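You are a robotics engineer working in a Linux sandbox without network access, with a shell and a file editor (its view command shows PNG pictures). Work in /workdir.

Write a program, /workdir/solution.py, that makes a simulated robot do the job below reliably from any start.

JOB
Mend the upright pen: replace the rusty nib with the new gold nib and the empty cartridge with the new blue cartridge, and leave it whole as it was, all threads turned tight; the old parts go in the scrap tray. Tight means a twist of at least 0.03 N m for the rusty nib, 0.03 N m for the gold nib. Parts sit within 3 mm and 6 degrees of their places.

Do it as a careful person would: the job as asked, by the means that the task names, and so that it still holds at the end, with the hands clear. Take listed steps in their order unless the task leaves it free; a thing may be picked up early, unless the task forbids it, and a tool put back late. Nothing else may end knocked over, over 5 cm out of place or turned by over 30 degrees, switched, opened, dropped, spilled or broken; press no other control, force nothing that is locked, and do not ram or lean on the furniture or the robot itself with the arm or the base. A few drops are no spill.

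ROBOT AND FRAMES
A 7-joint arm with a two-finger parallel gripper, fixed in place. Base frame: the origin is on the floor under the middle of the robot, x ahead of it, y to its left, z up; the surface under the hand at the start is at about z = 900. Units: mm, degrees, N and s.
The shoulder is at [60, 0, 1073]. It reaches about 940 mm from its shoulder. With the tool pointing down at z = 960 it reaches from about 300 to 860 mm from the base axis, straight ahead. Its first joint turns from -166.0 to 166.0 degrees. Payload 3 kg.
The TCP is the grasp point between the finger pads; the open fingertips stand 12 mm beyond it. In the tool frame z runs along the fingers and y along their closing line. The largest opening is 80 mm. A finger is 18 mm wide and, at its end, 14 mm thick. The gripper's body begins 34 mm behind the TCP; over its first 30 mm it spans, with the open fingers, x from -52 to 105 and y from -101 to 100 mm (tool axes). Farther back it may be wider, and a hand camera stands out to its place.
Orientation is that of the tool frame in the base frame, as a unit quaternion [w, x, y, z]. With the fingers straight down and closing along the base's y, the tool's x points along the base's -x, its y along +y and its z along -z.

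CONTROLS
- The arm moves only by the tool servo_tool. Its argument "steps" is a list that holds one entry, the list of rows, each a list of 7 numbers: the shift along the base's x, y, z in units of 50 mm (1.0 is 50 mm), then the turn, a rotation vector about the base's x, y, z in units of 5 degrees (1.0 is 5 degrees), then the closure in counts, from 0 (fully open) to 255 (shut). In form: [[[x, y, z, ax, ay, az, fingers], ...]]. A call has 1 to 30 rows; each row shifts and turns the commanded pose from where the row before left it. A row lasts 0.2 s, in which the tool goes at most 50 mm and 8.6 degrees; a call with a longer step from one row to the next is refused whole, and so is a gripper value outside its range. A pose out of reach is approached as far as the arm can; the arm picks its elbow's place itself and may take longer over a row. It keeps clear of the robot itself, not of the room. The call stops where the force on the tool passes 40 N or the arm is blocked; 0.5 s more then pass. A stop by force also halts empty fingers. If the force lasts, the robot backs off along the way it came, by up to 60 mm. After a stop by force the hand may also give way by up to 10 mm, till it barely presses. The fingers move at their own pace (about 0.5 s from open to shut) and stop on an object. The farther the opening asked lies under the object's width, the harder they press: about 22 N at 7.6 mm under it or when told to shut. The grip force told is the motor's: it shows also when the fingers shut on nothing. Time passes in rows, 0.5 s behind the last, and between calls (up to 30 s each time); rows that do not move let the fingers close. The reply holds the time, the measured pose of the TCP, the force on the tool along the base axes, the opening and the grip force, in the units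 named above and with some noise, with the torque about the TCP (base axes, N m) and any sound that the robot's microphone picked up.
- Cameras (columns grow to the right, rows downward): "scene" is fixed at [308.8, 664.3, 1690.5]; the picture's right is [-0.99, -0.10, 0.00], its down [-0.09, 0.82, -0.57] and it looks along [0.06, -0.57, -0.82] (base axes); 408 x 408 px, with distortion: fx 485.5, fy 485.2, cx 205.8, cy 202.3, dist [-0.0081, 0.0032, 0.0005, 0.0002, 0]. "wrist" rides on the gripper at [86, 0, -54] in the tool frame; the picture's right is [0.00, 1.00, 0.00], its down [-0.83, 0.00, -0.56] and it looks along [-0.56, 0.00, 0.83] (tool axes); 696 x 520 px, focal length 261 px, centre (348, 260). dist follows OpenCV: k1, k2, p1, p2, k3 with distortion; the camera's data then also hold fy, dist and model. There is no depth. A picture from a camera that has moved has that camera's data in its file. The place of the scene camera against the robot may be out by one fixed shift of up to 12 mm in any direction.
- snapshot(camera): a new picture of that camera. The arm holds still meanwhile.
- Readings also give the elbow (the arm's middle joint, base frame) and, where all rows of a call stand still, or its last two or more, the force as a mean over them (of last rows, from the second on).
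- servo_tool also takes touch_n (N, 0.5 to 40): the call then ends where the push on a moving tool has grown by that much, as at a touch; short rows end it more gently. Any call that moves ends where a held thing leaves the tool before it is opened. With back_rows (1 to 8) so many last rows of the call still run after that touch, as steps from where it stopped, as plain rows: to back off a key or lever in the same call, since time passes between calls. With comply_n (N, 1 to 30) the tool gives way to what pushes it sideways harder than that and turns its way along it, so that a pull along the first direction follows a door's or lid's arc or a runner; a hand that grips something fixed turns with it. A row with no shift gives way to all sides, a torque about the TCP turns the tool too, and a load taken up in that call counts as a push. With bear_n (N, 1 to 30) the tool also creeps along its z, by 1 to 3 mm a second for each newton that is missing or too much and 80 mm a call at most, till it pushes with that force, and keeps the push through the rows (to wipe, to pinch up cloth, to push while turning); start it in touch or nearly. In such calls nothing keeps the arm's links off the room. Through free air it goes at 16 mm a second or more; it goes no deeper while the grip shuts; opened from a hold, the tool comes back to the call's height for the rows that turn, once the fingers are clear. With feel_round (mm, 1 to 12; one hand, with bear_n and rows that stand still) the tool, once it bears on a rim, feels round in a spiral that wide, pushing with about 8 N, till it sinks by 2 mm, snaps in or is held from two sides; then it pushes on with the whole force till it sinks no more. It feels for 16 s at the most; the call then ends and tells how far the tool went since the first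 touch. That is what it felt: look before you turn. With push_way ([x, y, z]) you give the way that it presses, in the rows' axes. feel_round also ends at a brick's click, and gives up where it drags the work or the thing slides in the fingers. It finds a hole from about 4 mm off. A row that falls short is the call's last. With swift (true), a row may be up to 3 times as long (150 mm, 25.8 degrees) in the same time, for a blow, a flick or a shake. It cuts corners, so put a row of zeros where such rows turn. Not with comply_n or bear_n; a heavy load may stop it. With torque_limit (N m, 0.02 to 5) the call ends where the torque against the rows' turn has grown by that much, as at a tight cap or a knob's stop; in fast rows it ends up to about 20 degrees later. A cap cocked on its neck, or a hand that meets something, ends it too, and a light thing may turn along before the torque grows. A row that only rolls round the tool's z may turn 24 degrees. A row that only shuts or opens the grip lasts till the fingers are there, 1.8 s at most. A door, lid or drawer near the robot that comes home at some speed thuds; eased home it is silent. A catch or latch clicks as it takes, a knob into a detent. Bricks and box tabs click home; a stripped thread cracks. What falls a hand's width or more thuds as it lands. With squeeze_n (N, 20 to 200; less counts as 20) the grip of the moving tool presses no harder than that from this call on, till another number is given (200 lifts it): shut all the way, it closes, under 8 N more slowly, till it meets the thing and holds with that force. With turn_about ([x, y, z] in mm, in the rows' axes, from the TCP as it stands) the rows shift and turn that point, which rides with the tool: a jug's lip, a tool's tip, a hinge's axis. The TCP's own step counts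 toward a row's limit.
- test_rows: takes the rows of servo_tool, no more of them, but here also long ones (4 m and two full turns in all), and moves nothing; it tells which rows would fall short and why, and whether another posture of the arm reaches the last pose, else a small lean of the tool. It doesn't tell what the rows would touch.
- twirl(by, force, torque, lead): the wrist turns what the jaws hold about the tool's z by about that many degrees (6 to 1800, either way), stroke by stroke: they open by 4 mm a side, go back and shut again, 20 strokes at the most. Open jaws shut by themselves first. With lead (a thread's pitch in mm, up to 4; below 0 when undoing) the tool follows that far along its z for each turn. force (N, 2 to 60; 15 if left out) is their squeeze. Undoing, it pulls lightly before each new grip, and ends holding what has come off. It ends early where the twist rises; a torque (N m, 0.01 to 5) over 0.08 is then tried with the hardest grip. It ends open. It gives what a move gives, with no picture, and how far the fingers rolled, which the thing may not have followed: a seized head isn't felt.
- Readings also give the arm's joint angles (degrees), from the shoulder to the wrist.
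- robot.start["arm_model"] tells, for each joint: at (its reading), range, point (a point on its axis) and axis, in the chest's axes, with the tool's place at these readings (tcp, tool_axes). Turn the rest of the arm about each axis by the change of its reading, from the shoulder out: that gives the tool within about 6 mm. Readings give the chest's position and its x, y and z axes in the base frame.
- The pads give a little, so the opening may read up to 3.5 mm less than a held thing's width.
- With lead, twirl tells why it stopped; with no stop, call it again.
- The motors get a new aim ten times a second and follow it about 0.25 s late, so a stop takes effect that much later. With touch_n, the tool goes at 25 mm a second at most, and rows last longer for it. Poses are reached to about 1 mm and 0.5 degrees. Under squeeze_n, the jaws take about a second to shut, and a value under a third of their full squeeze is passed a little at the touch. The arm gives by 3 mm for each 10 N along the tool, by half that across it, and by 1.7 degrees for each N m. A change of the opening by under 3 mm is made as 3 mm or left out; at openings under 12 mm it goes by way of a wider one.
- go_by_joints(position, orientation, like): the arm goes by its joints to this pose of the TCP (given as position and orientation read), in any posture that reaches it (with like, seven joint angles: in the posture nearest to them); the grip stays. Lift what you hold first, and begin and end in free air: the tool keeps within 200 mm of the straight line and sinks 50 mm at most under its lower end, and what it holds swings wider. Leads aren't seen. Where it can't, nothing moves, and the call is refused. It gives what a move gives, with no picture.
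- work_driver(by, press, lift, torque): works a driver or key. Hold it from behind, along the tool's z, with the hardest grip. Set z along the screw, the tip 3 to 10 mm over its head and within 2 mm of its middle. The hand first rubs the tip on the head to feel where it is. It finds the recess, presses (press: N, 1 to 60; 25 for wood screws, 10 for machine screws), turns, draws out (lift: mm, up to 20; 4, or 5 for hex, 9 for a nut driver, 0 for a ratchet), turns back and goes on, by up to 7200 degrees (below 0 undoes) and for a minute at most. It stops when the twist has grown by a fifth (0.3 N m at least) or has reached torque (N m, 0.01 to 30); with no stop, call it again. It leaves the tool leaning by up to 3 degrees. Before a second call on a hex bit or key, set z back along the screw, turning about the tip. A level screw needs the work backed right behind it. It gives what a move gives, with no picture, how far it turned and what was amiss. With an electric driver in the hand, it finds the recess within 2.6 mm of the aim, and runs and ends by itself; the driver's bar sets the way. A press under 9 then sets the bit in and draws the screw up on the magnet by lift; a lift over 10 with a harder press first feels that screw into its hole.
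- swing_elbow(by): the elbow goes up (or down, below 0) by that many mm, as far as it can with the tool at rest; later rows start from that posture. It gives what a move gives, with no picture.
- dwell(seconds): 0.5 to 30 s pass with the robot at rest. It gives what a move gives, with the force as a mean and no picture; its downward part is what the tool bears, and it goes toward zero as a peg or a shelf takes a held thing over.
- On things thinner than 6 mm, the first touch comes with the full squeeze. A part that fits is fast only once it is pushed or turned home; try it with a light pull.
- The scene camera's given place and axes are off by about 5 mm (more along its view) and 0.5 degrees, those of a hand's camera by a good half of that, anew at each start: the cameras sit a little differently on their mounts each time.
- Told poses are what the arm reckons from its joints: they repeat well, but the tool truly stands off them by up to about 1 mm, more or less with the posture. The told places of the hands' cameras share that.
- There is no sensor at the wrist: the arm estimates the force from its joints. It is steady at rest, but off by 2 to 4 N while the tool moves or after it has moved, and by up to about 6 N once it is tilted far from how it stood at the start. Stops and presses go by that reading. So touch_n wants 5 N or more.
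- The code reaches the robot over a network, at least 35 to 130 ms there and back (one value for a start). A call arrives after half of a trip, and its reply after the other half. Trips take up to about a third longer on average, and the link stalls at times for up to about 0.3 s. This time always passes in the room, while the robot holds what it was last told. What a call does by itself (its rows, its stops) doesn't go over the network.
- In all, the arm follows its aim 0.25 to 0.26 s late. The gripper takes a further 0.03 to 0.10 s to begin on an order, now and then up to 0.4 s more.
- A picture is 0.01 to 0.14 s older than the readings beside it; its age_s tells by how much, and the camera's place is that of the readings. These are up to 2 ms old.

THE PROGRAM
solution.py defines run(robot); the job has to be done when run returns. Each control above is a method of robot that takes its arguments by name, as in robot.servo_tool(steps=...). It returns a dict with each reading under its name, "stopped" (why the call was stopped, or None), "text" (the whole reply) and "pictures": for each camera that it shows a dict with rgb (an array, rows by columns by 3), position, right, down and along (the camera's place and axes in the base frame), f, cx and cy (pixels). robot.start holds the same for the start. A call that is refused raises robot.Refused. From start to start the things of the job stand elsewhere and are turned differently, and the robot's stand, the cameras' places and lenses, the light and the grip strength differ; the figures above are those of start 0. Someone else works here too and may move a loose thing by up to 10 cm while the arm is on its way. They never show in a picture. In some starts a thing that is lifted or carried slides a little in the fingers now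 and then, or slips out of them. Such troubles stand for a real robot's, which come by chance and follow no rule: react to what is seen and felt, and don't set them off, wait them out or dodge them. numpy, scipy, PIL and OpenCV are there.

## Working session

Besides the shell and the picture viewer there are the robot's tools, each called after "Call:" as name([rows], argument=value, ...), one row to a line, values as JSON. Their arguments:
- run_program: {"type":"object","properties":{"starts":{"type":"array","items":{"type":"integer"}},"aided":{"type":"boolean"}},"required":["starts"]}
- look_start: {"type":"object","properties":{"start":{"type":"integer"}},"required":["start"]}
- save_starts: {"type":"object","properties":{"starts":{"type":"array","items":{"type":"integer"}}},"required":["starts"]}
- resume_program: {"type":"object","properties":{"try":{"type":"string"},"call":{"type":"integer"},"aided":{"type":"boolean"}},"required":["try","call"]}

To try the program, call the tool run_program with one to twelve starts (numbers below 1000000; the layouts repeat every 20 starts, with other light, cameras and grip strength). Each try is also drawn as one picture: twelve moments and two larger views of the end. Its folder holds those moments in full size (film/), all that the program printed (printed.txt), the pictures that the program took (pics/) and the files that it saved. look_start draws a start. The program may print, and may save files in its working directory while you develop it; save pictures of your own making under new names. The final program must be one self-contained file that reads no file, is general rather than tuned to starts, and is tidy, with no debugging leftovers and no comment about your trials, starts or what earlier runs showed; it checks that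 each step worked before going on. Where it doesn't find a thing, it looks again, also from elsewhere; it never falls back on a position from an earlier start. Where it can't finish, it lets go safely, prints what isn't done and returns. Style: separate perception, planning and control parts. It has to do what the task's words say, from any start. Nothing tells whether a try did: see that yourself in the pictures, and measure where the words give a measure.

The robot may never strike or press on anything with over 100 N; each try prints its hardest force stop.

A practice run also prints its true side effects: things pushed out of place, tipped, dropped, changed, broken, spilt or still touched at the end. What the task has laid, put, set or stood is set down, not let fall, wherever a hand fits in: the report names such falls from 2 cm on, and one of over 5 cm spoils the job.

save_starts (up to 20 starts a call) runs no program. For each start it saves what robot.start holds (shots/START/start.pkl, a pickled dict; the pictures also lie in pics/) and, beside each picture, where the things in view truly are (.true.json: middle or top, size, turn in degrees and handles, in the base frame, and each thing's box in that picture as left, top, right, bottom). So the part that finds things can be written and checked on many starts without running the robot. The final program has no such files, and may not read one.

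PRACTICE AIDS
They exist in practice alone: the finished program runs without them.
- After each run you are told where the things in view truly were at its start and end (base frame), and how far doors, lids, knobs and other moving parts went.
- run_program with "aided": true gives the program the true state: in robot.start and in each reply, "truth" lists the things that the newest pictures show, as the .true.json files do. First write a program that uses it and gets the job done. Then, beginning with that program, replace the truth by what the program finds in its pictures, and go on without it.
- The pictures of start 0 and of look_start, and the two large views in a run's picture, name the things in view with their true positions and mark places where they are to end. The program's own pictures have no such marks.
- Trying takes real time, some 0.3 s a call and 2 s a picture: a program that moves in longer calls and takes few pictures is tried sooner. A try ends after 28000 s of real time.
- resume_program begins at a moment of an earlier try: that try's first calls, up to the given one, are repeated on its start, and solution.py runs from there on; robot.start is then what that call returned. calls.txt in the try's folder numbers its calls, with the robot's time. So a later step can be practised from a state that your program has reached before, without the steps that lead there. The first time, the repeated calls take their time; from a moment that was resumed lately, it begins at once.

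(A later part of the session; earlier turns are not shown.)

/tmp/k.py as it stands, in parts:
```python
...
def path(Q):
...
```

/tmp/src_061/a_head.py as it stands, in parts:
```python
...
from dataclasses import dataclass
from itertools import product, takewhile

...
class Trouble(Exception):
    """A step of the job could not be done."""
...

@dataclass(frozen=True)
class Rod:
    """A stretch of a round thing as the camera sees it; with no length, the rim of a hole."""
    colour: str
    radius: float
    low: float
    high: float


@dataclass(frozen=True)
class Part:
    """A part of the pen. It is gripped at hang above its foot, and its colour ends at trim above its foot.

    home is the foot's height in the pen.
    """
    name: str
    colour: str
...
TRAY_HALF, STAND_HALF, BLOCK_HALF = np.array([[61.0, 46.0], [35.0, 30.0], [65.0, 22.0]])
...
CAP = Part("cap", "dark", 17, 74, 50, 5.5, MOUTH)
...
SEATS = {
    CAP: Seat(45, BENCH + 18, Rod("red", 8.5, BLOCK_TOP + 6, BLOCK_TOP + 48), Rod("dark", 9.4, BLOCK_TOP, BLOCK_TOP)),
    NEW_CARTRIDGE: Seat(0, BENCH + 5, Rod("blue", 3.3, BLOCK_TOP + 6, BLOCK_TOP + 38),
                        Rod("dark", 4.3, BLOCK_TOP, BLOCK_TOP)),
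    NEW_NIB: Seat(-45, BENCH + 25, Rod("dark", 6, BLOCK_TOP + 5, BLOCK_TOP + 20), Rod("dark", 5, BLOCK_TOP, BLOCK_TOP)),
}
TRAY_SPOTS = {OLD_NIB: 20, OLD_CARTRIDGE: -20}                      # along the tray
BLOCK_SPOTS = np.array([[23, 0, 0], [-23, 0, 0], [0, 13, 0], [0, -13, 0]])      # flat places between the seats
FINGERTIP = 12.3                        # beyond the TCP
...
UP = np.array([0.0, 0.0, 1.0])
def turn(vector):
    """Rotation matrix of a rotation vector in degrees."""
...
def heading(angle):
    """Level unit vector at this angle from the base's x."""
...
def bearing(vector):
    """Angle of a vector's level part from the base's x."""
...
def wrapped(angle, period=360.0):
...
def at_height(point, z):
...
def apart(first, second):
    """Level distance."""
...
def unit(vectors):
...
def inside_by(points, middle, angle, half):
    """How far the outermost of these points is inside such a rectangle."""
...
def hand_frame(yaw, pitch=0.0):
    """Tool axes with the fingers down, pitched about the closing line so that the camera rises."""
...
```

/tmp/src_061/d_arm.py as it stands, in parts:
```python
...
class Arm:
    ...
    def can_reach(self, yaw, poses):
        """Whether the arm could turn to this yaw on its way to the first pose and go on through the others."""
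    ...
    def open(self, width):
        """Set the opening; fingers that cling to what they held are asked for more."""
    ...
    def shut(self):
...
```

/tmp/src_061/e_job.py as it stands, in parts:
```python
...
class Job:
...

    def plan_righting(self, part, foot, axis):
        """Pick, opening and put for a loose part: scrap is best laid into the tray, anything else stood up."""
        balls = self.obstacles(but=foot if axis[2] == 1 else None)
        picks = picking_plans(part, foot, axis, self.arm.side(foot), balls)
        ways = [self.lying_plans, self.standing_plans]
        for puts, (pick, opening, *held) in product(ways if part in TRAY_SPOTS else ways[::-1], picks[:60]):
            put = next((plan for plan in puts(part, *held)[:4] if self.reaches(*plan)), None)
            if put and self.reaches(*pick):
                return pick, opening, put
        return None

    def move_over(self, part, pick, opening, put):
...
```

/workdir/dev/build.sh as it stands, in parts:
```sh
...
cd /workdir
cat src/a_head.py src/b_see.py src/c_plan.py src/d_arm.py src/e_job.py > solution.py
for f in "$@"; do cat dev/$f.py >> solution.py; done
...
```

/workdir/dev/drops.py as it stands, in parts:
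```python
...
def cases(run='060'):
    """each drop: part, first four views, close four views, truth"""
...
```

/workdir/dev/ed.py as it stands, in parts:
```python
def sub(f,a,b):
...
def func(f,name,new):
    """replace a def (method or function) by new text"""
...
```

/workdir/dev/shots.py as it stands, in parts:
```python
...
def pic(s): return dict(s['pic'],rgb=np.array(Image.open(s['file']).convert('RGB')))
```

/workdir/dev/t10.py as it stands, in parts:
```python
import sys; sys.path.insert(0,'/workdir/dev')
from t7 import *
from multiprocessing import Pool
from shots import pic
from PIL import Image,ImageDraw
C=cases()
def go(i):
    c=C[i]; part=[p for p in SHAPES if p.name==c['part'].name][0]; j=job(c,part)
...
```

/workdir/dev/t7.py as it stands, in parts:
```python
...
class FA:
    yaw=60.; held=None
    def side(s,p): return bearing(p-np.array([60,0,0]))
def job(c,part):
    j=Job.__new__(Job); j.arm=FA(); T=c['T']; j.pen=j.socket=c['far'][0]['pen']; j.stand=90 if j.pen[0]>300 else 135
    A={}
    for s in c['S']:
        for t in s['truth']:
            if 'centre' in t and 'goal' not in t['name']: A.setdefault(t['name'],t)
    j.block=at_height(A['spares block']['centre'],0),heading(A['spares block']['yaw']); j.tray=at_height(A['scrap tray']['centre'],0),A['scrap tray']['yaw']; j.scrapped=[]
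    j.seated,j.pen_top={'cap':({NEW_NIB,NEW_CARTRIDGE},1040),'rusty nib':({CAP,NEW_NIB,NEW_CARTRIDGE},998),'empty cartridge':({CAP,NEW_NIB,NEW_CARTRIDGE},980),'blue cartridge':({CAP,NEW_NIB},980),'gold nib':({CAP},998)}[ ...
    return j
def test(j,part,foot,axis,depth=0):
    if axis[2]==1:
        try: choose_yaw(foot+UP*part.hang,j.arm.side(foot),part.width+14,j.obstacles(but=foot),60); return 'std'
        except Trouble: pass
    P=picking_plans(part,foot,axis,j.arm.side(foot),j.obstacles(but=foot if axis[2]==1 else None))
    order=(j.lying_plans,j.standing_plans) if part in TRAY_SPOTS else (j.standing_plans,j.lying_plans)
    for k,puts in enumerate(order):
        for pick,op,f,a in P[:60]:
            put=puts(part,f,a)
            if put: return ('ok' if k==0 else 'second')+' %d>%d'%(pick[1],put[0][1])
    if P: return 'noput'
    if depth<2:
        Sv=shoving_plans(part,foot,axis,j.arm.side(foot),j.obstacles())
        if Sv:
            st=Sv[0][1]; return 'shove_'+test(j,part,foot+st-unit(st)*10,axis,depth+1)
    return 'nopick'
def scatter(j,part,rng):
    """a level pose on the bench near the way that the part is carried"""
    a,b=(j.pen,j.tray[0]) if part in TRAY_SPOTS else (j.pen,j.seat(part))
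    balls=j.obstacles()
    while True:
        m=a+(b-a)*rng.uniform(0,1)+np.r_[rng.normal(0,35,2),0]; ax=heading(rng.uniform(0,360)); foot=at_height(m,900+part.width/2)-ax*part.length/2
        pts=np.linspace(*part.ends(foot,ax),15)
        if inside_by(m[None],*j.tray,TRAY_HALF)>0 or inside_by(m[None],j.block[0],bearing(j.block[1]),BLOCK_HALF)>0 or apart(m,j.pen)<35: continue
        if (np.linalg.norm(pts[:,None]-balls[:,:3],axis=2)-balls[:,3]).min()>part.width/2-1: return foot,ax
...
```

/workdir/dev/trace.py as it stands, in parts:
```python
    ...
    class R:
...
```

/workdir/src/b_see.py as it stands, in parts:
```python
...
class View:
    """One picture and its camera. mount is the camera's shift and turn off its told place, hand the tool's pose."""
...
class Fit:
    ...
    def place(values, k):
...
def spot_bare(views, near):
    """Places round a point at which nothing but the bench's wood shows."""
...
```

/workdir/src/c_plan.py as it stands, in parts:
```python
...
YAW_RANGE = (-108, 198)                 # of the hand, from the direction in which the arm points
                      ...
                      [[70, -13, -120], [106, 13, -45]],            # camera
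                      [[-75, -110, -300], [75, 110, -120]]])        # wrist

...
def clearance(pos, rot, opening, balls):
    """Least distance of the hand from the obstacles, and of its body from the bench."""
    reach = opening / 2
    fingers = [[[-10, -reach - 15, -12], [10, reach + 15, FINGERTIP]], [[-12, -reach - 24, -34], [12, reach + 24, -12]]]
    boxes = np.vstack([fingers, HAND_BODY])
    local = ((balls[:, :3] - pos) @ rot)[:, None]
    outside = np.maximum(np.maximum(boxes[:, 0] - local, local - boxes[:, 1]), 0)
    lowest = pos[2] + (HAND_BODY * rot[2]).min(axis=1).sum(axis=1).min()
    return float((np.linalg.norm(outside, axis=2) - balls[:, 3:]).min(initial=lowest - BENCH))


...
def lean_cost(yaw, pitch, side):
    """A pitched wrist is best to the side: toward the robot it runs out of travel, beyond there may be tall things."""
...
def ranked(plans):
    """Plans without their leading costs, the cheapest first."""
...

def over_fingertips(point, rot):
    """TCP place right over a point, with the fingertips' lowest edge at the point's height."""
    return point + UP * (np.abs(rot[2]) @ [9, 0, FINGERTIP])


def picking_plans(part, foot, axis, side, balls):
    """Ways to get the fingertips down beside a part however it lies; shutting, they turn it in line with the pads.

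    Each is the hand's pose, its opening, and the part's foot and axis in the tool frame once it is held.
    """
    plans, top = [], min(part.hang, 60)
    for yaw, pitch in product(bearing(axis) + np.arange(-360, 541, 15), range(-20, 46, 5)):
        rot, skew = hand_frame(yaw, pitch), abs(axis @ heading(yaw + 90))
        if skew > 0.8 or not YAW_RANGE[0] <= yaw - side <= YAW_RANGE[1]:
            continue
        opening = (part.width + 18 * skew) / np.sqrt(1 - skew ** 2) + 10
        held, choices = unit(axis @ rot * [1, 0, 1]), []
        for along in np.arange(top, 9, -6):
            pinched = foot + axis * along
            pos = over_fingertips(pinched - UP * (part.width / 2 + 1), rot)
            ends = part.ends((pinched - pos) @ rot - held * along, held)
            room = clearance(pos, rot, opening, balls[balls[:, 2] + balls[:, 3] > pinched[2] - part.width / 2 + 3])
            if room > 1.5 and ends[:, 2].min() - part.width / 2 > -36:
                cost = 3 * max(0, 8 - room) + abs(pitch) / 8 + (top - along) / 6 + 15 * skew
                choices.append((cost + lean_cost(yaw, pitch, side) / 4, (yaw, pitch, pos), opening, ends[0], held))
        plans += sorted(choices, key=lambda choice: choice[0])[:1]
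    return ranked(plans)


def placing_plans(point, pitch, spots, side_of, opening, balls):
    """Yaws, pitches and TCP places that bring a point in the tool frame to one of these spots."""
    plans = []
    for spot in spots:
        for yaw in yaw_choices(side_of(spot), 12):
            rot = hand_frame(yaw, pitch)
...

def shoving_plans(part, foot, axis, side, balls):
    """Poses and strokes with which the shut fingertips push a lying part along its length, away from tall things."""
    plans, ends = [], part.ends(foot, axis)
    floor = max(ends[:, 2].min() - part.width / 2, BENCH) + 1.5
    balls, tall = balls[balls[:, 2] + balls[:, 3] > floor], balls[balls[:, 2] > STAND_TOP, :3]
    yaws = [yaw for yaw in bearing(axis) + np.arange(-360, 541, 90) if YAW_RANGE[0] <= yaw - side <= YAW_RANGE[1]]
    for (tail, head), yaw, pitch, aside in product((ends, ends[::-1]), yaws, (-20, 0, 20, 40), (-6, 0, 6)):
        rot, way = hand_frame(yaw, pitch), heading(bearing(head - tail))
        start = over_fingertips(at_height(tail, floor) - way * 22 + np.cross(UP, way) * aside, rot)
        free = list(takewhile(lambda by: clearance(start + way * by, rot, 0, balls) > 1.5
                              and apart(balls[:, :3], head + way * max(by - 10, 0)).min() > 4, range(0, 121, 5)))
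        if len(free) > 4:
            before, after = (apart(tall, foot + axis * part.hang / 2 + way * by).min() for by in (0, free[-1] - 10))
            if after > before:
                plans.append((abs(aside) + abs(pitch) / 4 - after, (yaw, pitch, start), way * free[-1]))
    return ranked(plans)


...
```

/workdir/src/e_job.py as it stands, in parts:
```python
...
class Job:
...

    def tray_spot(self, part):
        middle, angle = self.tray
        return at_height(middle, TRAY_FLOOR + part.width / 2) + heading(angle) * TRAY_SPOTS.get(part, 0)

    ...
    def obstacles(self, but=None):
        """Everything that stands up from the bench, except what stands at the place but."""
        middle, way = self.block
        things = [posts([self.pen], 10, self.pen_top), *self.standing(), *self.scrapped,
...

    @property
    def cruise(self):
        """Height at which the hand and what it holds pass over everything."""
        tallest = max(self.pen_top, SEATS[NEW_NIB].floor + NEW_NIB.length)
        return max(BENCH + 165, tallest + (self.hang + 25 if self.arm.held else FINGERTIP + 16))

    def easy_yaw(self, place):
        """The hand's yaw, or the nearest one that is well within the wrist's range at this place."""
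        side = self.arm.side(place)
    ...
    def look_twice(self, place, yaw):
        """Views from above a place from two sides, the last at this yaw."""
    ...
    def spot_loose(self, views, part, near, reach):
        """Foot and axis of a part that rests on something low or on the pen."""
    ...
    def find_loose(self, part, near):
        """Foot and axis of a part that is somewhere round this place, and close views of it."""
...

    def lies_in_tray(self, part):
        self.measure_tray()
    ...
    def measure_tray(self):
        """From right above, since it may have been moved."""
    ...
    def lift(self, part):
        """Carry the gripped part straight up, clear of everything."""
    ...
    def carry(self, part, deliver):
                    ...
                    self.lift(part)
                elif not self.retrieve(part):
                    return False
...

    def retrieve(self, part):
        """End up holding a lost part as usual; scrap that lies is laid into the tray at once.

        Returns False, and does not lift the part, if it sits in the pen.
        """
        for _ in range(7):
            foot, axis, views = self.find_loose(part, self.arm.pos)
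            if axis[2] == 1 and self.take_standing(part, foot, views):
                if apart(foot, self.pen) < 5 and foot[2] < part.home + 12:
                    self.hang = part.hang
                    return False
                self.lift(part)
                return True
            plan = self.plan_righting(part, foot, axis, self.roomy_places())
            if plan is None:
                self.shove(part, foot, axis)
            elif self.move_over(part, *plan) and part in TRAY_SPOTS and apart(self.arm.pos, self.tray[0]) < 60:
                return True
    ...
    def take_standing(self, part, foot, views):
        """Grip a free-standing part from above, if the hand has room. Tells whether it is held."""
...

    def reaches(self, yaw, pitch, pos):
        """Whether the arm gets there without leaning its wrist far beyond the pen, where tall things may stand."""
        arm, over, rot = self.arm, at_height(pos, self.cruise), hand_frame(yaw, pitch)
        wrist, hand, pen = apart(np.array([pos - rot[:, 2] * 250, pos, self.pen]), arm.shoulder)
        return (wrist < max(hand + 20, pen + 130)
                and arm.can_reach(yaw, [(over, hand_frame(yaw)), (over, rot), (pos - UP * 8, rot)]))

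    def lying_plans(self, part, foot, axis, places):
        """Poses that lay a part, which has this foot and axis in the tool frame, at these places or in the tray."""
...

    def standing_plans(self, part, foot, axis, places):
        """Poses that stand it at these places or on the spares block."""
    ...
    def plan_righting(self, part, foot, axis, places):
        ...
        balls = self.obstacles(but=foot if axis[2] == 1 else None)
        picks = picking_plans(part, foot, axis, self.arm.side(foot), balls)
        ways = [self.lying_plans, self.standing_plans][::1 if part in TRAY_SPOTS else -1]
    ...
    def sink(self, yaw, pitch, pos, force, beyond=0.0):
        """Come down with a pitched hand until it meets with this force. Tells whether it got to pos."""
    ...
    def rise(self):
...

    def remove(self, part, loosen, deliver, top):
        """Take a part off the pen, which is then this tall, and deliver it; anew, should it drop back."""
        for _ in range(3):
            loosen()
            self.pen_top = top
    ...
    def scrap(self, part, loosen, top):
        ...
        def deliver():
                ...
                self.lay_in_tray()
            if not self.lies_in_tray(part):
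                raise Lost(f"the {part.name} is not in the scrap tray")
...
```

```bash
cd /workdir && grep -h "< spot_stand" runs/06[14]_*/trace.txt | tr -d '\n'; cp -r src /tmp/src_064; cat > /tmp/p.py <<'EOF'
import sys; sys.path.insert(0,'/workdir/dev')
from ed import *
C='src/c_plan.py'; E='src/e_job.py'
func(C,'picking_plans','''
def picking_plans(part, foot, axis, side, balls):
    """Ways to get the fingertips down beside a part, or round its two ends, however it lies.

    Shutting, the fingers turn it in line with the pads.
    """
    plans, top = [], min(part.hang, 60)
    for yaw, pitch in product(bearing(axis) + np.arange(-360, 541, 15), range(-20, 46, 5)):
        rot, skew = hand_frame(yaw, pitch), abs(axis @ heading(yaw + 90))
        if 0.8 < skew < 0.99 or not YAW_RANGE[0] <= yaw - side <= YAW_RANGE[1]:
            continue
        if skew > 0.8:
            held, span, opening, alongs = axis @ rot, part.length, 80, [part.length / 2]
        else:
            held, span, alongs = unit(axis @ rot * [1, 0, 1]), part.width, np.arange(top, 9, -6)
            opening = (part.width + 18 * skew) / np.sqrt(1 - skew ** 2) + 10
        choices = []
        for along in alongs:
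            pinched = foot + axis * along
            pos = pinched + UP * (np.abs(rot[2]) @ [9, 0, FINGERTIP] - part.width / 2 - 1)
            ends = part.ends((pinched - pos) @ rot - held * along, held)
            room = clearance(pos, rot, opening, balls[balls[:, 2] + balls[:, 3] > pinched[2] - part.width / 2 + 3])
            if room > 0.5 and ends[:, 2].min() - part.width / 2 > -36:
                cost = 3 * max(0, 8 - room) + abs(pitch) / 8 + (top - along) / 6 + 20 * skew ** 2
                choices.append((cost + lean_cost(yaw, pitch, side) / 4,
                                Pick((yaw, pitch, pos), opening, span, ends[0], held)))
        plans += sorted(choices, key=lambda choice: choice[0])[:1]
    return [pick for pick, in ranked(plans)]
''')
s=open('/workdir/'+C).read()
a=s.index('def over_fingertips'); b=s.index('def picking_plans')
s=s[:a]+'''@dataclass(frozen=True)
class Pick:
    """Yaw, pitch and place of the hand; its opening before and in the hold; the part's foot and axis in the tool frame."""
    pose: tuple
    opening: float
    span: float
    foot: np.ndarray
    axis: np.ndarray

    @property
    def upright_pitch(self):
        """The hand's pitch at which the part's axis points up; None for a part held by its ends."""
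        return None if abs(self.axis[1]) > 0.5 else float(np.degrees(np.arctan2(self.axis[0], -self.axis[2])))


'''+s[b:]
a=s.index('def shoving_plans')
s=s[:a].rstrip()+'\n'
open('/workdir/'+C,'w').write(s)
func(E,'lying_plans','''
    def lying_plans(self, part, pick):
        """Poses that lay a picked part on a roomy place or, if it is scrap, into the tray."""
        spots = [self.tray_spot(part)] if part in TRAY_SPOTS else self.roomy_places(part.width / 2)
        pitch = pick.pose[1] if pick.upright_pitch is None else wrapped(pick.upright_pitch + 90, 180)
        return placing_plans(part.ends(pick.foot, pick.axis).mean(axis=0), pitch, spots, self.arm.side,
                             min(pick.span + 14, 80), self.obstacles())
''')
func(E,'standing_plans','''
    def standing_plans(self, part, pick):
        """Poses that stand a picked part on the spares block or on a roomy place."""
        if pick.upright_pitch is None or abs(pick.upright_pitch) > 92:
            return []
        middle, way = self.block
        spots = [spot for spot in at_height(middle, BLOCK_TOP) + BLOCK_SPOTS @ turn(UP * bearing(way)).T
                 if all(apart(spot, self.seat(other)) > part.width / 2 + seat.empty.radius + 3
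                        for other, seat in SEATS.items())]
        return placing_plans(pick.foot, pick.upright_pitch, spots + self.roomy_places(0), self.arm.side, part.opening,
                             self.obstacles())
''')
func(E,'roomy_places','''
    def roomy_places(self, height):
        """Points this high over a few bare places, well away from all things, and rather not at the bench's edge."""
        room = apart(self.bare[:, None], self.obstacles()[:, :3]).min(axis=1, initial=100)
        return list(self.bare[np.argsort(apart(self.bare, self.pen + self.back * 110) / 3 - room)[:3]] + UP * height)
''')
func(E,'reaches','''
    def reaches(self, yaw, pitch, pos):
        """Whether the arm gets there without leaning its wrist far back, where tall things may stand."""
        over, rot = at_height(pos, self.cruise), hand_frame(yaw, pitch)
        wrist, hand = (np.array([pos - rot[:, 2] * 250, pos]) - self.pen) @ self.back
        return (wrist < max(hand + 20, 160)
                and self.arm.can_reach(yaw, [(over, hand_frame(yaw)), (over, rot), (pos - UP * 8, rot)]))
''')
func(E,'plan_righting','''
    def plan_righting(self, part, foot, axis):
        """A pick and the puts for a loose part: scrap is best laid into the tray, anything else stood up."""
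        balls = self.obstacles(but=foot if axis[2] == 1 else None)
        picks = picking_plans(part, foot, axis, self.arm.side(foot), balls)
        ways = [self.lying_plans, self.standing_plans][::1 if part in TRAY_SPOTS else -1]
        for way, pick in product(ways, picks[:60]):
            if any(self.reaches(*put) for put in way(part, pick)[:10]) and self.reaches(*pick.pose):
                return pick, [put for each in ways for put in each(part, pick)[:10]]
        raise Trouble(f"the hand has no room where the {part.name} lies")
''')
func(E,'move_over','''
    def move_over(self, part, pick, puts):
        """Pick a loose part up, if the fingers get hold of it, and put it down elsewhere."""
        arm = self.arm
        arm.open(pick.opening)
        if self.sink(*pick.pose, 12):
            arm.shut()
            if -3 < arm.width - pick.span < 5:
                arm.held, self.hang = part, part.length
                self.rise()
                if not any(self.reaches(*put) and self.sink(*put, 6, beyond=8) for put in puts):
                    raise Trouble(f"the {part.name} could not be put down")
        arm.held = None
        arm.open(max(part.opening, min(pick.span + 14, 80)))
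        self.rise()
''')
func(E,'shove','')
func(E,'retrieve','''
    def retrieve(self, part):
        """End up holding a lost part as usual, or with scrap in the tray. Returns False if it sits in the pen."""
        for _ in range(7):
            foot, axis, views = self.find_loose(part, self.arm.pos)
            if part in TRAY_SPOTS and self.in_tray(part, foot, axis):
                return True
            if axis[2] == 1 and self.take_standing(part, foot, views):
                if apart(foot, self.pen) < 5 and foot[2] < part.home + 12:
                    self.hang = part.hang
                    return False
                self.lift(part)
                return True
            self.move_over(part, *self.plan_righting(part, foot, axis))
        raise Trouble(f"the {part.name} could not be taken up again")
''')
func(E,'lies_in_tray','''
    def in_tray(self, part, foot, axis):
        return inside_by(part.ends(foot, axis), *self.tray, TRAY_HALF) > -4

    def seen_in_tray(self, part):
        self.measure_tray()
        middle = self.tray[0]
        pose = self.spot_loose(self.look_twice(middle, self.easy_yaw(middle)), part, middle, 80)
        if pose is None or not self.in_tray(part, *pose):
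            return False
        self.scrapped.append(np.column_stack([np.linspace(*part.ends(*pose), 12), [part.width / 2] * 12]))
        return True
''')
s=open('/workdir/'+E).read().replace('self.lies_in_tray','self.seen_in_tray').replace('\n\n\n    def remove','\n\n    def remove')
s=s.replace('''    def tray_spot(self, part):''','''    @property
    def back(self):
        """Way to the back of the bench, to which the stand is square."""
        way = heading(self.stand + 90)
        return way * np.sign(way @ (self.pen - self.arm.shoulder))

    def tray_spot(self, part):''')
open('/workdir/'+E,'w').write(s)
sub('src/a_head.py','from itertools import product, takewhile','from itertools import product')
s=open('/workdir/dev/t7.py').read()
a=s.index("    P=picking_plans"); b=s.index("def scatter")
s=s[:a]+'''    try: pick,puts=j.plan_righting(part,foot,axis)
    except Trouble: return 'nopick'
    stands=pick.upright_pitch is not None and abs(puts[0][1]-pick.upright_pitch)<1
    return ('ends' if pick.span>30 else 'ok' if stands or part in TRAY_SPOTS else 'second')+' %d>%d'%(pick.pose[1],puts[0][1])
'''+s[b:]
s=s.replace("    yaw=60.; held=None\n","    yaw=60.; held=None; shoulder=np.array([60.,0,1073])\n    def can_reach(s,yaw,poses):\n        pos,rot=poses[-1]; return rot[:,2]@heading(s.side(pos))<0.6\n")
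s=s.replace("    return j\n","    from shots import pic\n    j.bare=spot_bare([S.View(pic(s),c['near'][0]['mount'].copy()) for s in c['S'][1:5]],j.pen); j.hang=0\n    return j\n")
open('/workdir/dev/t7.py','w').write(s)
EOF
python3 /tmp/p.py && sh dev/build.sh && OMP_NUM_THREADS=1 python3 dev/t7.py; OMP_NUM_THREADS=1 python3 dev/t10.py
```

```text
    < spot_stand 90.00    < spot_stand -92.00    < spot_stand 88.00    < spot_stand 128.00    < spot_stand 134.00    < spot_stand 132.00    < spot_stand 90.00    < spot_stand -90.00    < spot_stand 90.00    < spot_stand 134.00    < spot_stand 132.00    < spot_stand -90.00{'cap': Counter({'second': 17, 'ok': 9, 'nopick': 5, 'ends': 1}), 'rusty nib': Counter({'ok': 18, 'nopick': 14}), 'empty cartridge': Counter({'ok': 26, 'nopick': 6}), 'blue cartridge': Counter({'ok': 23, 'second': 6, 'nopick': 2, 'ends': 1}), 'gold nib': Counter({'ok': 20, 'nopick': 7, 'second': 5})} 62.21229338645935
2000 blue  90  ok 20>-70 | 2003 blue  90  ok -10>80 | 2005 blue  90  ok -5>85 | 2007 blue  35  ok 0>-35 | 2008 blue  0  std | 2009 blue  90  ok -5>85 | 2012 blue  90  ok 0>90 | 2015 blue  90  ok -10>80 | 2000 cap 0  std | 2003 cap 90  nopick | 2005 cap 90  second 10>10 | 2007 cap 90  second 15>15 | 2008 cap 90  second 0>0 | 2009 cap 90  ok -15>75 | 2012 cap 0  std | 2015 cap 0  std | 2000 empty 107  ok 0>17 | 2003 empty 90 T ok 0>0 | 2005 empty 90  ok 0>0 | 2007 empty 107  ok 0>17 | 2008 empty 79  ok 0>10 | 2009 empty 77  ok 0>-12 | 2012 empty 90 T ok 0>0 | 2015 empty 105  ok 0>15 | 2000 gold  0  std | 2003 gold  0  std | 2005 gold  90  ok -10>80 | 2007 gold  68  ok 5>70 | 2008 gold  0  std | 2009 gold  0  nopick | 2012 gold  90  nopick | 2015 gold  90  ends -5>-5 | 2000 rusty 90 T ok 0>0 | 2003 rusty 90  ok 0>0 | 2005 rusty 90 T ok 0>0 | 2007 rusty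 90 T ok -20>-20 | 2008 rusty 0  std | 2009 rusty 0  std | 2012 rusty 90 T nopick | 2015 rusty 0  std | 
```

```bash
cd /workdir && cat > /tmp/p.py <<'EOF'
import sys; sys.path.insert(0,'/workdir/dev')
from ed import *
C='src/c_plan.py'
sub(C,'''                      [[-75, -110, -300], [75, 110, -120]]])        # wrist''','''                      [[-48, -48, -160], [95, 48, -104]],           # flange
                      [[-65, -100, -280], [65, 100, -160]]])        # wrist''')
sub(C,'[[[-10, -reach - 15, -12], [10, reach + 15, FINGERTIP]], [[-12, -reach - 24, -34], [12, reach + 24, -12]]]','[[[-9, -reach - 14, -12], [9, reach + 14, FINGERTIP]], [[-11, -reach - 24, -34], [11, reach + 24, -12]]]')
EOF
python3 /tmp/p.py && sh dev/build.sh && OMP_NUM_THREADS=1 python3 dev/t7.py; OMP_NUM_THREADS=1 python3 dev/t10.py >/dev/null; OMP_NUM_THREADS=1 python3 dev/t9.py
```

```text
{'cap': Counter({'second': 19, 'ok': 7, 'nopick': 5, 'ends': 1}), 'rusty nib': Counter({'ok': 18, 'nopick': 14}), 'empty cartridge': Counter({'ok': 26, 'nopick': 6}), 'blue cartridge': Counter({'ok': 25, 'second': 6, 'nopick': 1}), 'gold nib': Counter({'ok': 24, 'nopick': 6, 'second': 2})} 76.39470601081848
```

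View /tmp/f.png

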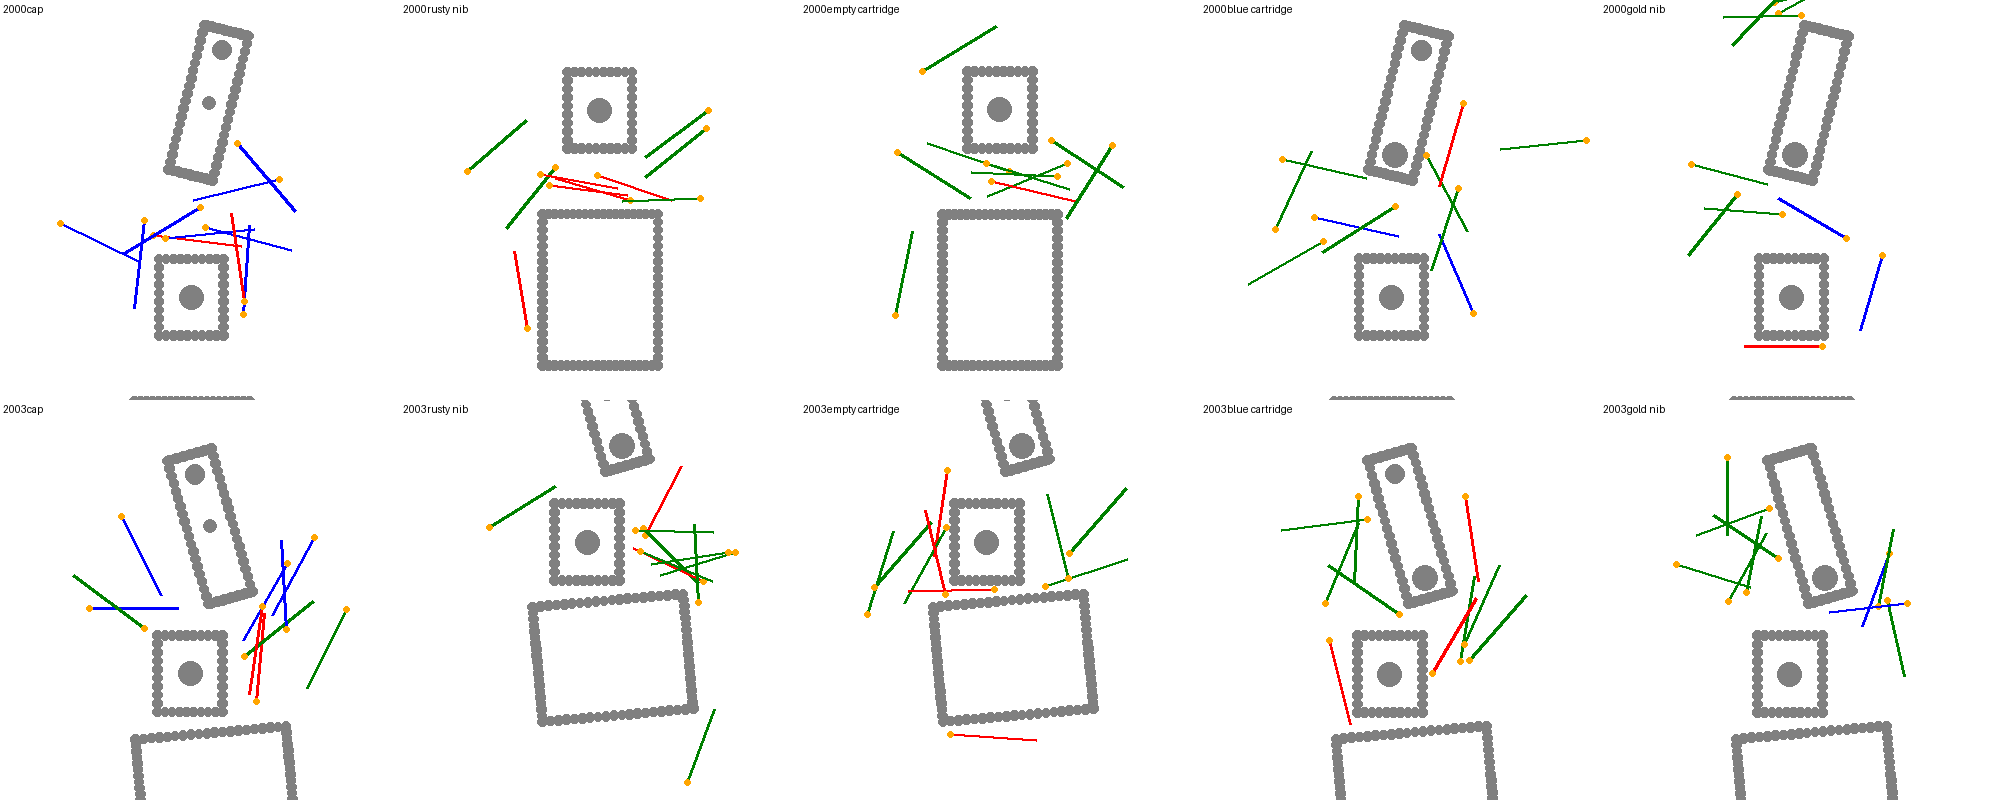

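```bash
cd /workdir && cat > /tmp/p.py <<'EOF'
import sys; sys.path.insert(0,'/workdir/dev')
from ed import *
E='src/e_job.py'
func(E,'lying_plans','''
    def lying_plans(self, part, pick):
        """Poses that lay a picked part on a roomy place or, better for scrap, into the tray."""
        middle, balls = part.ends(pick.foot, pick.axis).mean(axis=0), self.obstacles()
        pitch = pick.pose[1] if pick.upright_pitch is None else wrapped(pick.upright_pitch + 90, 180)
        return [put for spots in ([self.tray_spot(part)] * (part in TRAY_SPOTS), self.roomy_places(part.width / 2))
                for put in placing_plans(middle, pitch, spots, self.arm.side, min(pick.span + 14, 80), balls)]
''')
EOF
python3 /tmp/p.py && sh dev/build.sh && cat > dev/t8.py <<'EOF'
import sys; sys.path.insert(0,'/workdir/dev')
from t7 import *
C=cases()
for c in C[::5]:
    j=job(c,CAP); R=j.roomy_places(8.5); out=[]
    for az in (0,90,180,270):
        ax=heading(az); foot=R[0]-ax*37
        P=picking_plans(CAP,foot,ax,j.arm.side(foot),j.obstacles())
        n=[(k,p.pose[1],round(p.upright_pitch or 0),len(j.standing_plans(CAP,p)),sum(j.reaches(*q) for q in j.standing_plans(CAP,p)[:10])) for k,p in enumerate(P) if p.upright_pitch is not None and abs(p.upright_pitch)<76]
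        out.append('%d:%d %s'%(az,len(P),[x for x in n if x[4]][:1] or n[:2]))
    print(c['start'],*out)
EOF
OMP_NUM_THREADS=1 python3 dev/t8.py
```

```text
2000 0:186 [(148, 45, -45, 51, np.int64(5))] 90:158 [(118, 45, -45, 51, np.int64(5))] 180:174 [(38, 15, -75, 0, 0), (47, 15, -75, 0, 0)] 270:173 [(133, 45, -45, 51, np.int64(5))]
2003 0:190 [(17, -15, 75, 47, np.int64(2))] 90:178 [(18, -15, 75, 47, np.int64(2))] 180:190 [(45, -15, 75, 47, np.int64(2))] 270:164 [(21, -15, 75, 47, np.int64(2))]
2005 0:172 [(17, -15, 75, 54, np.int64(4))] 90:172 [(18, -15, 75, 54, np.int64(4))] 180:188 [(94, -15, 75, 54, np.int64(4))] 270:159 [(21, -15, 75, 54, np.int64(4))]
2007 0:168 [(21, -15, 75, 46, np.int64(1))] 90:147 [(20, -15, 75, 46, np.int64(1))] 180:172 [(31, -15, 75, 46, np.int64(1))] 270:149 [(41, -15, 75, 46, np.int64(1))]
2008 0:178 [(21, -15, 75, 51, np.int64(5))] 90:147 [(20, -15, 75, 51, np.int64(5))] 180:172 [(30, -15, 75, 51, np.int64(5))] 270:149 [(41, -15, 75, 51, np.int64(5))]
2009 0:168 [(21, -15, 75, 50, np.int64(4))] 90:147 [(20, -15, 75, 50, np.int64(4))] 180:172 [(30, -15, 75, 50, np.int64(4))] 270:149 [(41, -15, 75, 50, np.int64(4))]
2012 0:192 [(142, 45, -45, 49, np.int64(3))] 90:149 [(115, 45, -45, 49, np.int64(3))] 180:182 [(32, 15, -75, 0, 0), (35, 15, -75, 0, 0)] 270:151 [(30, -15, 75, 44, np.int64(0)), (37, -15, 75, 44, np.int64(0))]
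2015 0:168 [(136, 45, -45, 49, np.int64(4))] 90:161 [(124, 45, -45, 49, np.int64(4))] 180:186 [(33, 15, -75, 0, 0), (34, -15, 75, 47, np.int64(0))] 270:149 [(34, -15, 75, 2, np.int64(0)), (41, 15, -75, 0, 0)]
```

```bash
cd /workdir && cat > /tmp/p.py <<'EOF'
import sys; sys.path.insert(0,'/workdir/dev')
from ed import *
E='src/e_job.py'
func(E,'reaches','''
    def stays_in_front(self, yaw, pitch, pos):
        """Whether the wrist keeps from the back of the bench, where tall things may stand."""
        wrist, hand = (np.array([pos - hand_frame(yaw, pitch)[:, 2] * 250, pos]) - self.pen) @ self.back
        return wrist < max(hand + 20, 160)

    def reaches(self, yaw, pitch, pos):
        over, rot = at_height(pos, self.cruise), hand_frame(yaw, pitch)
        return self.arm.can_reach(yaw, [(over, hand_frame(yaw)), (over, rot), (pos - UP * 8, rot)])

    def best_puts(self, point, pitch, spots, opening):
        plans = placing_plans(point, pitch, spots, self.arm.side, opening, self.obstacles())
        return [put for put in plans if self.stays_in_front(*put)][:9:2]
''')
func(E,'lying_plans','''
    def lying_plans(self, part, pick):
        """Poses that lay a picked part on a roomy place or, better for scrap, into the tray."""
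        middle, opening = part.ends(pick.foot, pick.axis).mean(axis=0), min(pick.span + 14, 80)
        pitch = pick.pose[1] if pick.upright_pitch is None else wrapped(pick.upright_pitch + 90, 180)
        in_tray = self.best_puts(middle, pitch, [self.tray_spot(part)], opening) if part in TRAY_SPOTS else []
        return in_tray + self.best_puts(middle, pitch, self.roomy_places(part.width / 2), opening)
''')
sub(E,'''        return placing_plans(pick.foot, pick.upright_pitch, spots + self.roomy_places(0), self.arm.side, part.opening,
                             self.obstacles())''','''        return self.best_puts(pick.foot, pick.upright_pitch, spots + self.roomy_places(0), part.opening)''')
func(E,'plan_righting','''
    def plan_righting(self, part, foot, axis):
        """A pick and the puts for a loose part: scrap is best laid down, anything else stood up."""
        balls = self.obstacles(but=foot if axis[2] == 1 else None)
        picks = picking_plans(part, foot, axis, self.arm.side(foot), balls)
        ways = [self.lying_plans, self.standing_plans][::1 if part in TRAY_SPOTS else -1]
        for way, pick in product(ways, [pick for pick in picks if self.stays_in_front(*pick.pose)]):
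            if any(self.reaches(*put) for put in way(part, pick)) and self.reaches(*pick.pose):
                return pick, [put for each in ways for put in each(part, pick)]
        raise Trouble(f"the hand has no room where the {part.name} lies")
''')
EOF
python3 /tmp/p.py && sh dev/build.sh && OMP_NUM_THREADS=1 python3 dev/t7.py; OMP_NUM_THREADS=1 python3 dev/t10.py
```

```text
{'cap': Counter({'ok': 14, 'second': 12, 'nopick': 5, 'ends': 1}), 'rusty nib': Counter({'ok': 18, 'nopick': 10, 'ends': 4}), 'empty cartridge': Counter({'ok': 26, 'nopick': 6}), 'blue cartridge': Counter({'ok': 26, 'second': 5, 'nopick': 1}), 'gold nib': Counter({'ok': 24, 'nopick': 6, 'second': 2})} 68.64393877983093
2000 blue  90  ok -15>75 | 2003 blue  90  ok -10>80 | 2005 blue  90  ok -5>85 | 2007 blue  35  ok 0>-35 | 2008 blue  0  std | 2009 blue  90  ok -5>85 | 2012 blue  90  ok 0>90 | 2015 blue  90  ok 0>90 | 2000 cap 0  std | 2003 cap 90  nopick | 2005 cap 90  ok -15>75 | 2007 cap 90  second 0>0 | 2008 cap 90  second 0>0 | 2009 cap 90  ok -15>75 | 2012 cap 0  std | 2015 cap 0  std | 2000 empty 107  ok 0>17 | 2003 empty 90 T ok 0>0 | 2005 empty 90  ok 0>0 | 2007 empty 107  ok 0>17 | 2008 empty 79  ok 0>10 | 2009 empty 77  ok 0>-12 | 2012 empty 90 T ok 0>0 | 2015 empty 105  ok 0>15 | 2000 gold  0  std | 2003 gold  0  std | 2005 gold  90  ok -5>85 | 2007 gold  68  ok 10>75 | 2008 gold  0  std | 2009 gold  0  std | 2012 gold  90  second 30>30 | 2015 gold  90  ends -5>-5 | 2000 rusty 90 T ok 0>0 | 2003 rusty 90  ok 0>0 | 2005 rusty 90 T ok 0>0 | 2007 rusty 90 T ok -5>-5 | 2008 rusty 0  std | 2009 rusty 0  std | 2012 rusty 90 T nopick | 2015 rusty 0  std | 
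```

```bash
cd /workdir; ls; ls dev; wc -l src/*; cat dev/build.sh; cat dev/inj.py; cat dev/icfg.py
```

```text
__pycache__
dev
pics
runs
shots
solution.py
src
start0
base.py
build.sh
cfg.py
collect.py
data.py
drops.py
e1.py
e2.py
e3.py
e4.py
e5.py
e6.py
ed.py
exp.py
exp_mast.py
icfg.py
inj.py
kin.py
lay.py
mont.py
p1.py
shots.py
src.py
sumry.py
t1.py
t10.py
t11.py
t12.py
t2.py
t3.py
t4.py
t5.py
t6.py
t7.py
t8.py
t9.py
trace.py
v.py
  172 src/a_head.py
  349 src/b_see.py
  141 src/c_plan.py
  166 src/d_arm.py
  691 src/e_job.py
 1519 total
#!/bin/sh
cd /workdir
cat src/a_head.py src/b_see.py src/c_plan.py src/d_arm.py src/e_job.py > solution.py
for f in "$@"; do cat dev/$f.py >> solution.py; done
python3 -m py_compile solution.py

_run0 = run
def run(robot):
    rng = np.random.default_rng(int(robot.start['position'][0]*10+robot.start['position'][1]*100+INJ_SEED) % 9999)
    todo = {p: int(rng.integers(0, 2)) for p in SHAPES if p.name in INJ_PARTS}
    follow0 = Arm.follow
    def follow(self, poses, rest=0, **options):
        p = self.held
        if p in todo and len(poses) >= 6 and not options and min(q[0][2] for q in poses) > 1040 and self.pos[2] > 1040:
            if todo[p] > 0:
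                todo[p] -= 1
            else:
                del todo[p]
                k = int(rng.integers(1, len(poses) - 2))
                follow0(self, poses[:k])
                self.held = None; self.closure = 110
                follow0(self, poses[k:k + 2], rest=2)
                self.closure = 255; self.held = p
                print('INJ', p.name, self.pos.round())
                return follow0(self, [], rest=4)
        return follow0(self, poses, rest, **options)
    Arm.follow = follow
    for name in ('find_loose', 'plan_righting', 'move_over', 'shove', 'take_standing'):
        def wrap(f, name):
            def g(self, part, *a):
                r = f(self, part, *a)
                if name == 'find_loose': print(' ', name, r[0].round(), r[1].round(2))
                elif name == 'plan_righting': print(' ', name, r and [np.round(x).tolist() for x in (*r[0], *r[2][0])])
                else: print(' ', name, r)
                return r
            return g
        setattr(Job, name, wrap(getattr(Job, name), name))
    _run0(robot)

INJ_SEED = 1
INJ_PARTS = ('cap', 'rusty nib', 'empty cartridge', 'blue cartridge', 'gold nib')
```

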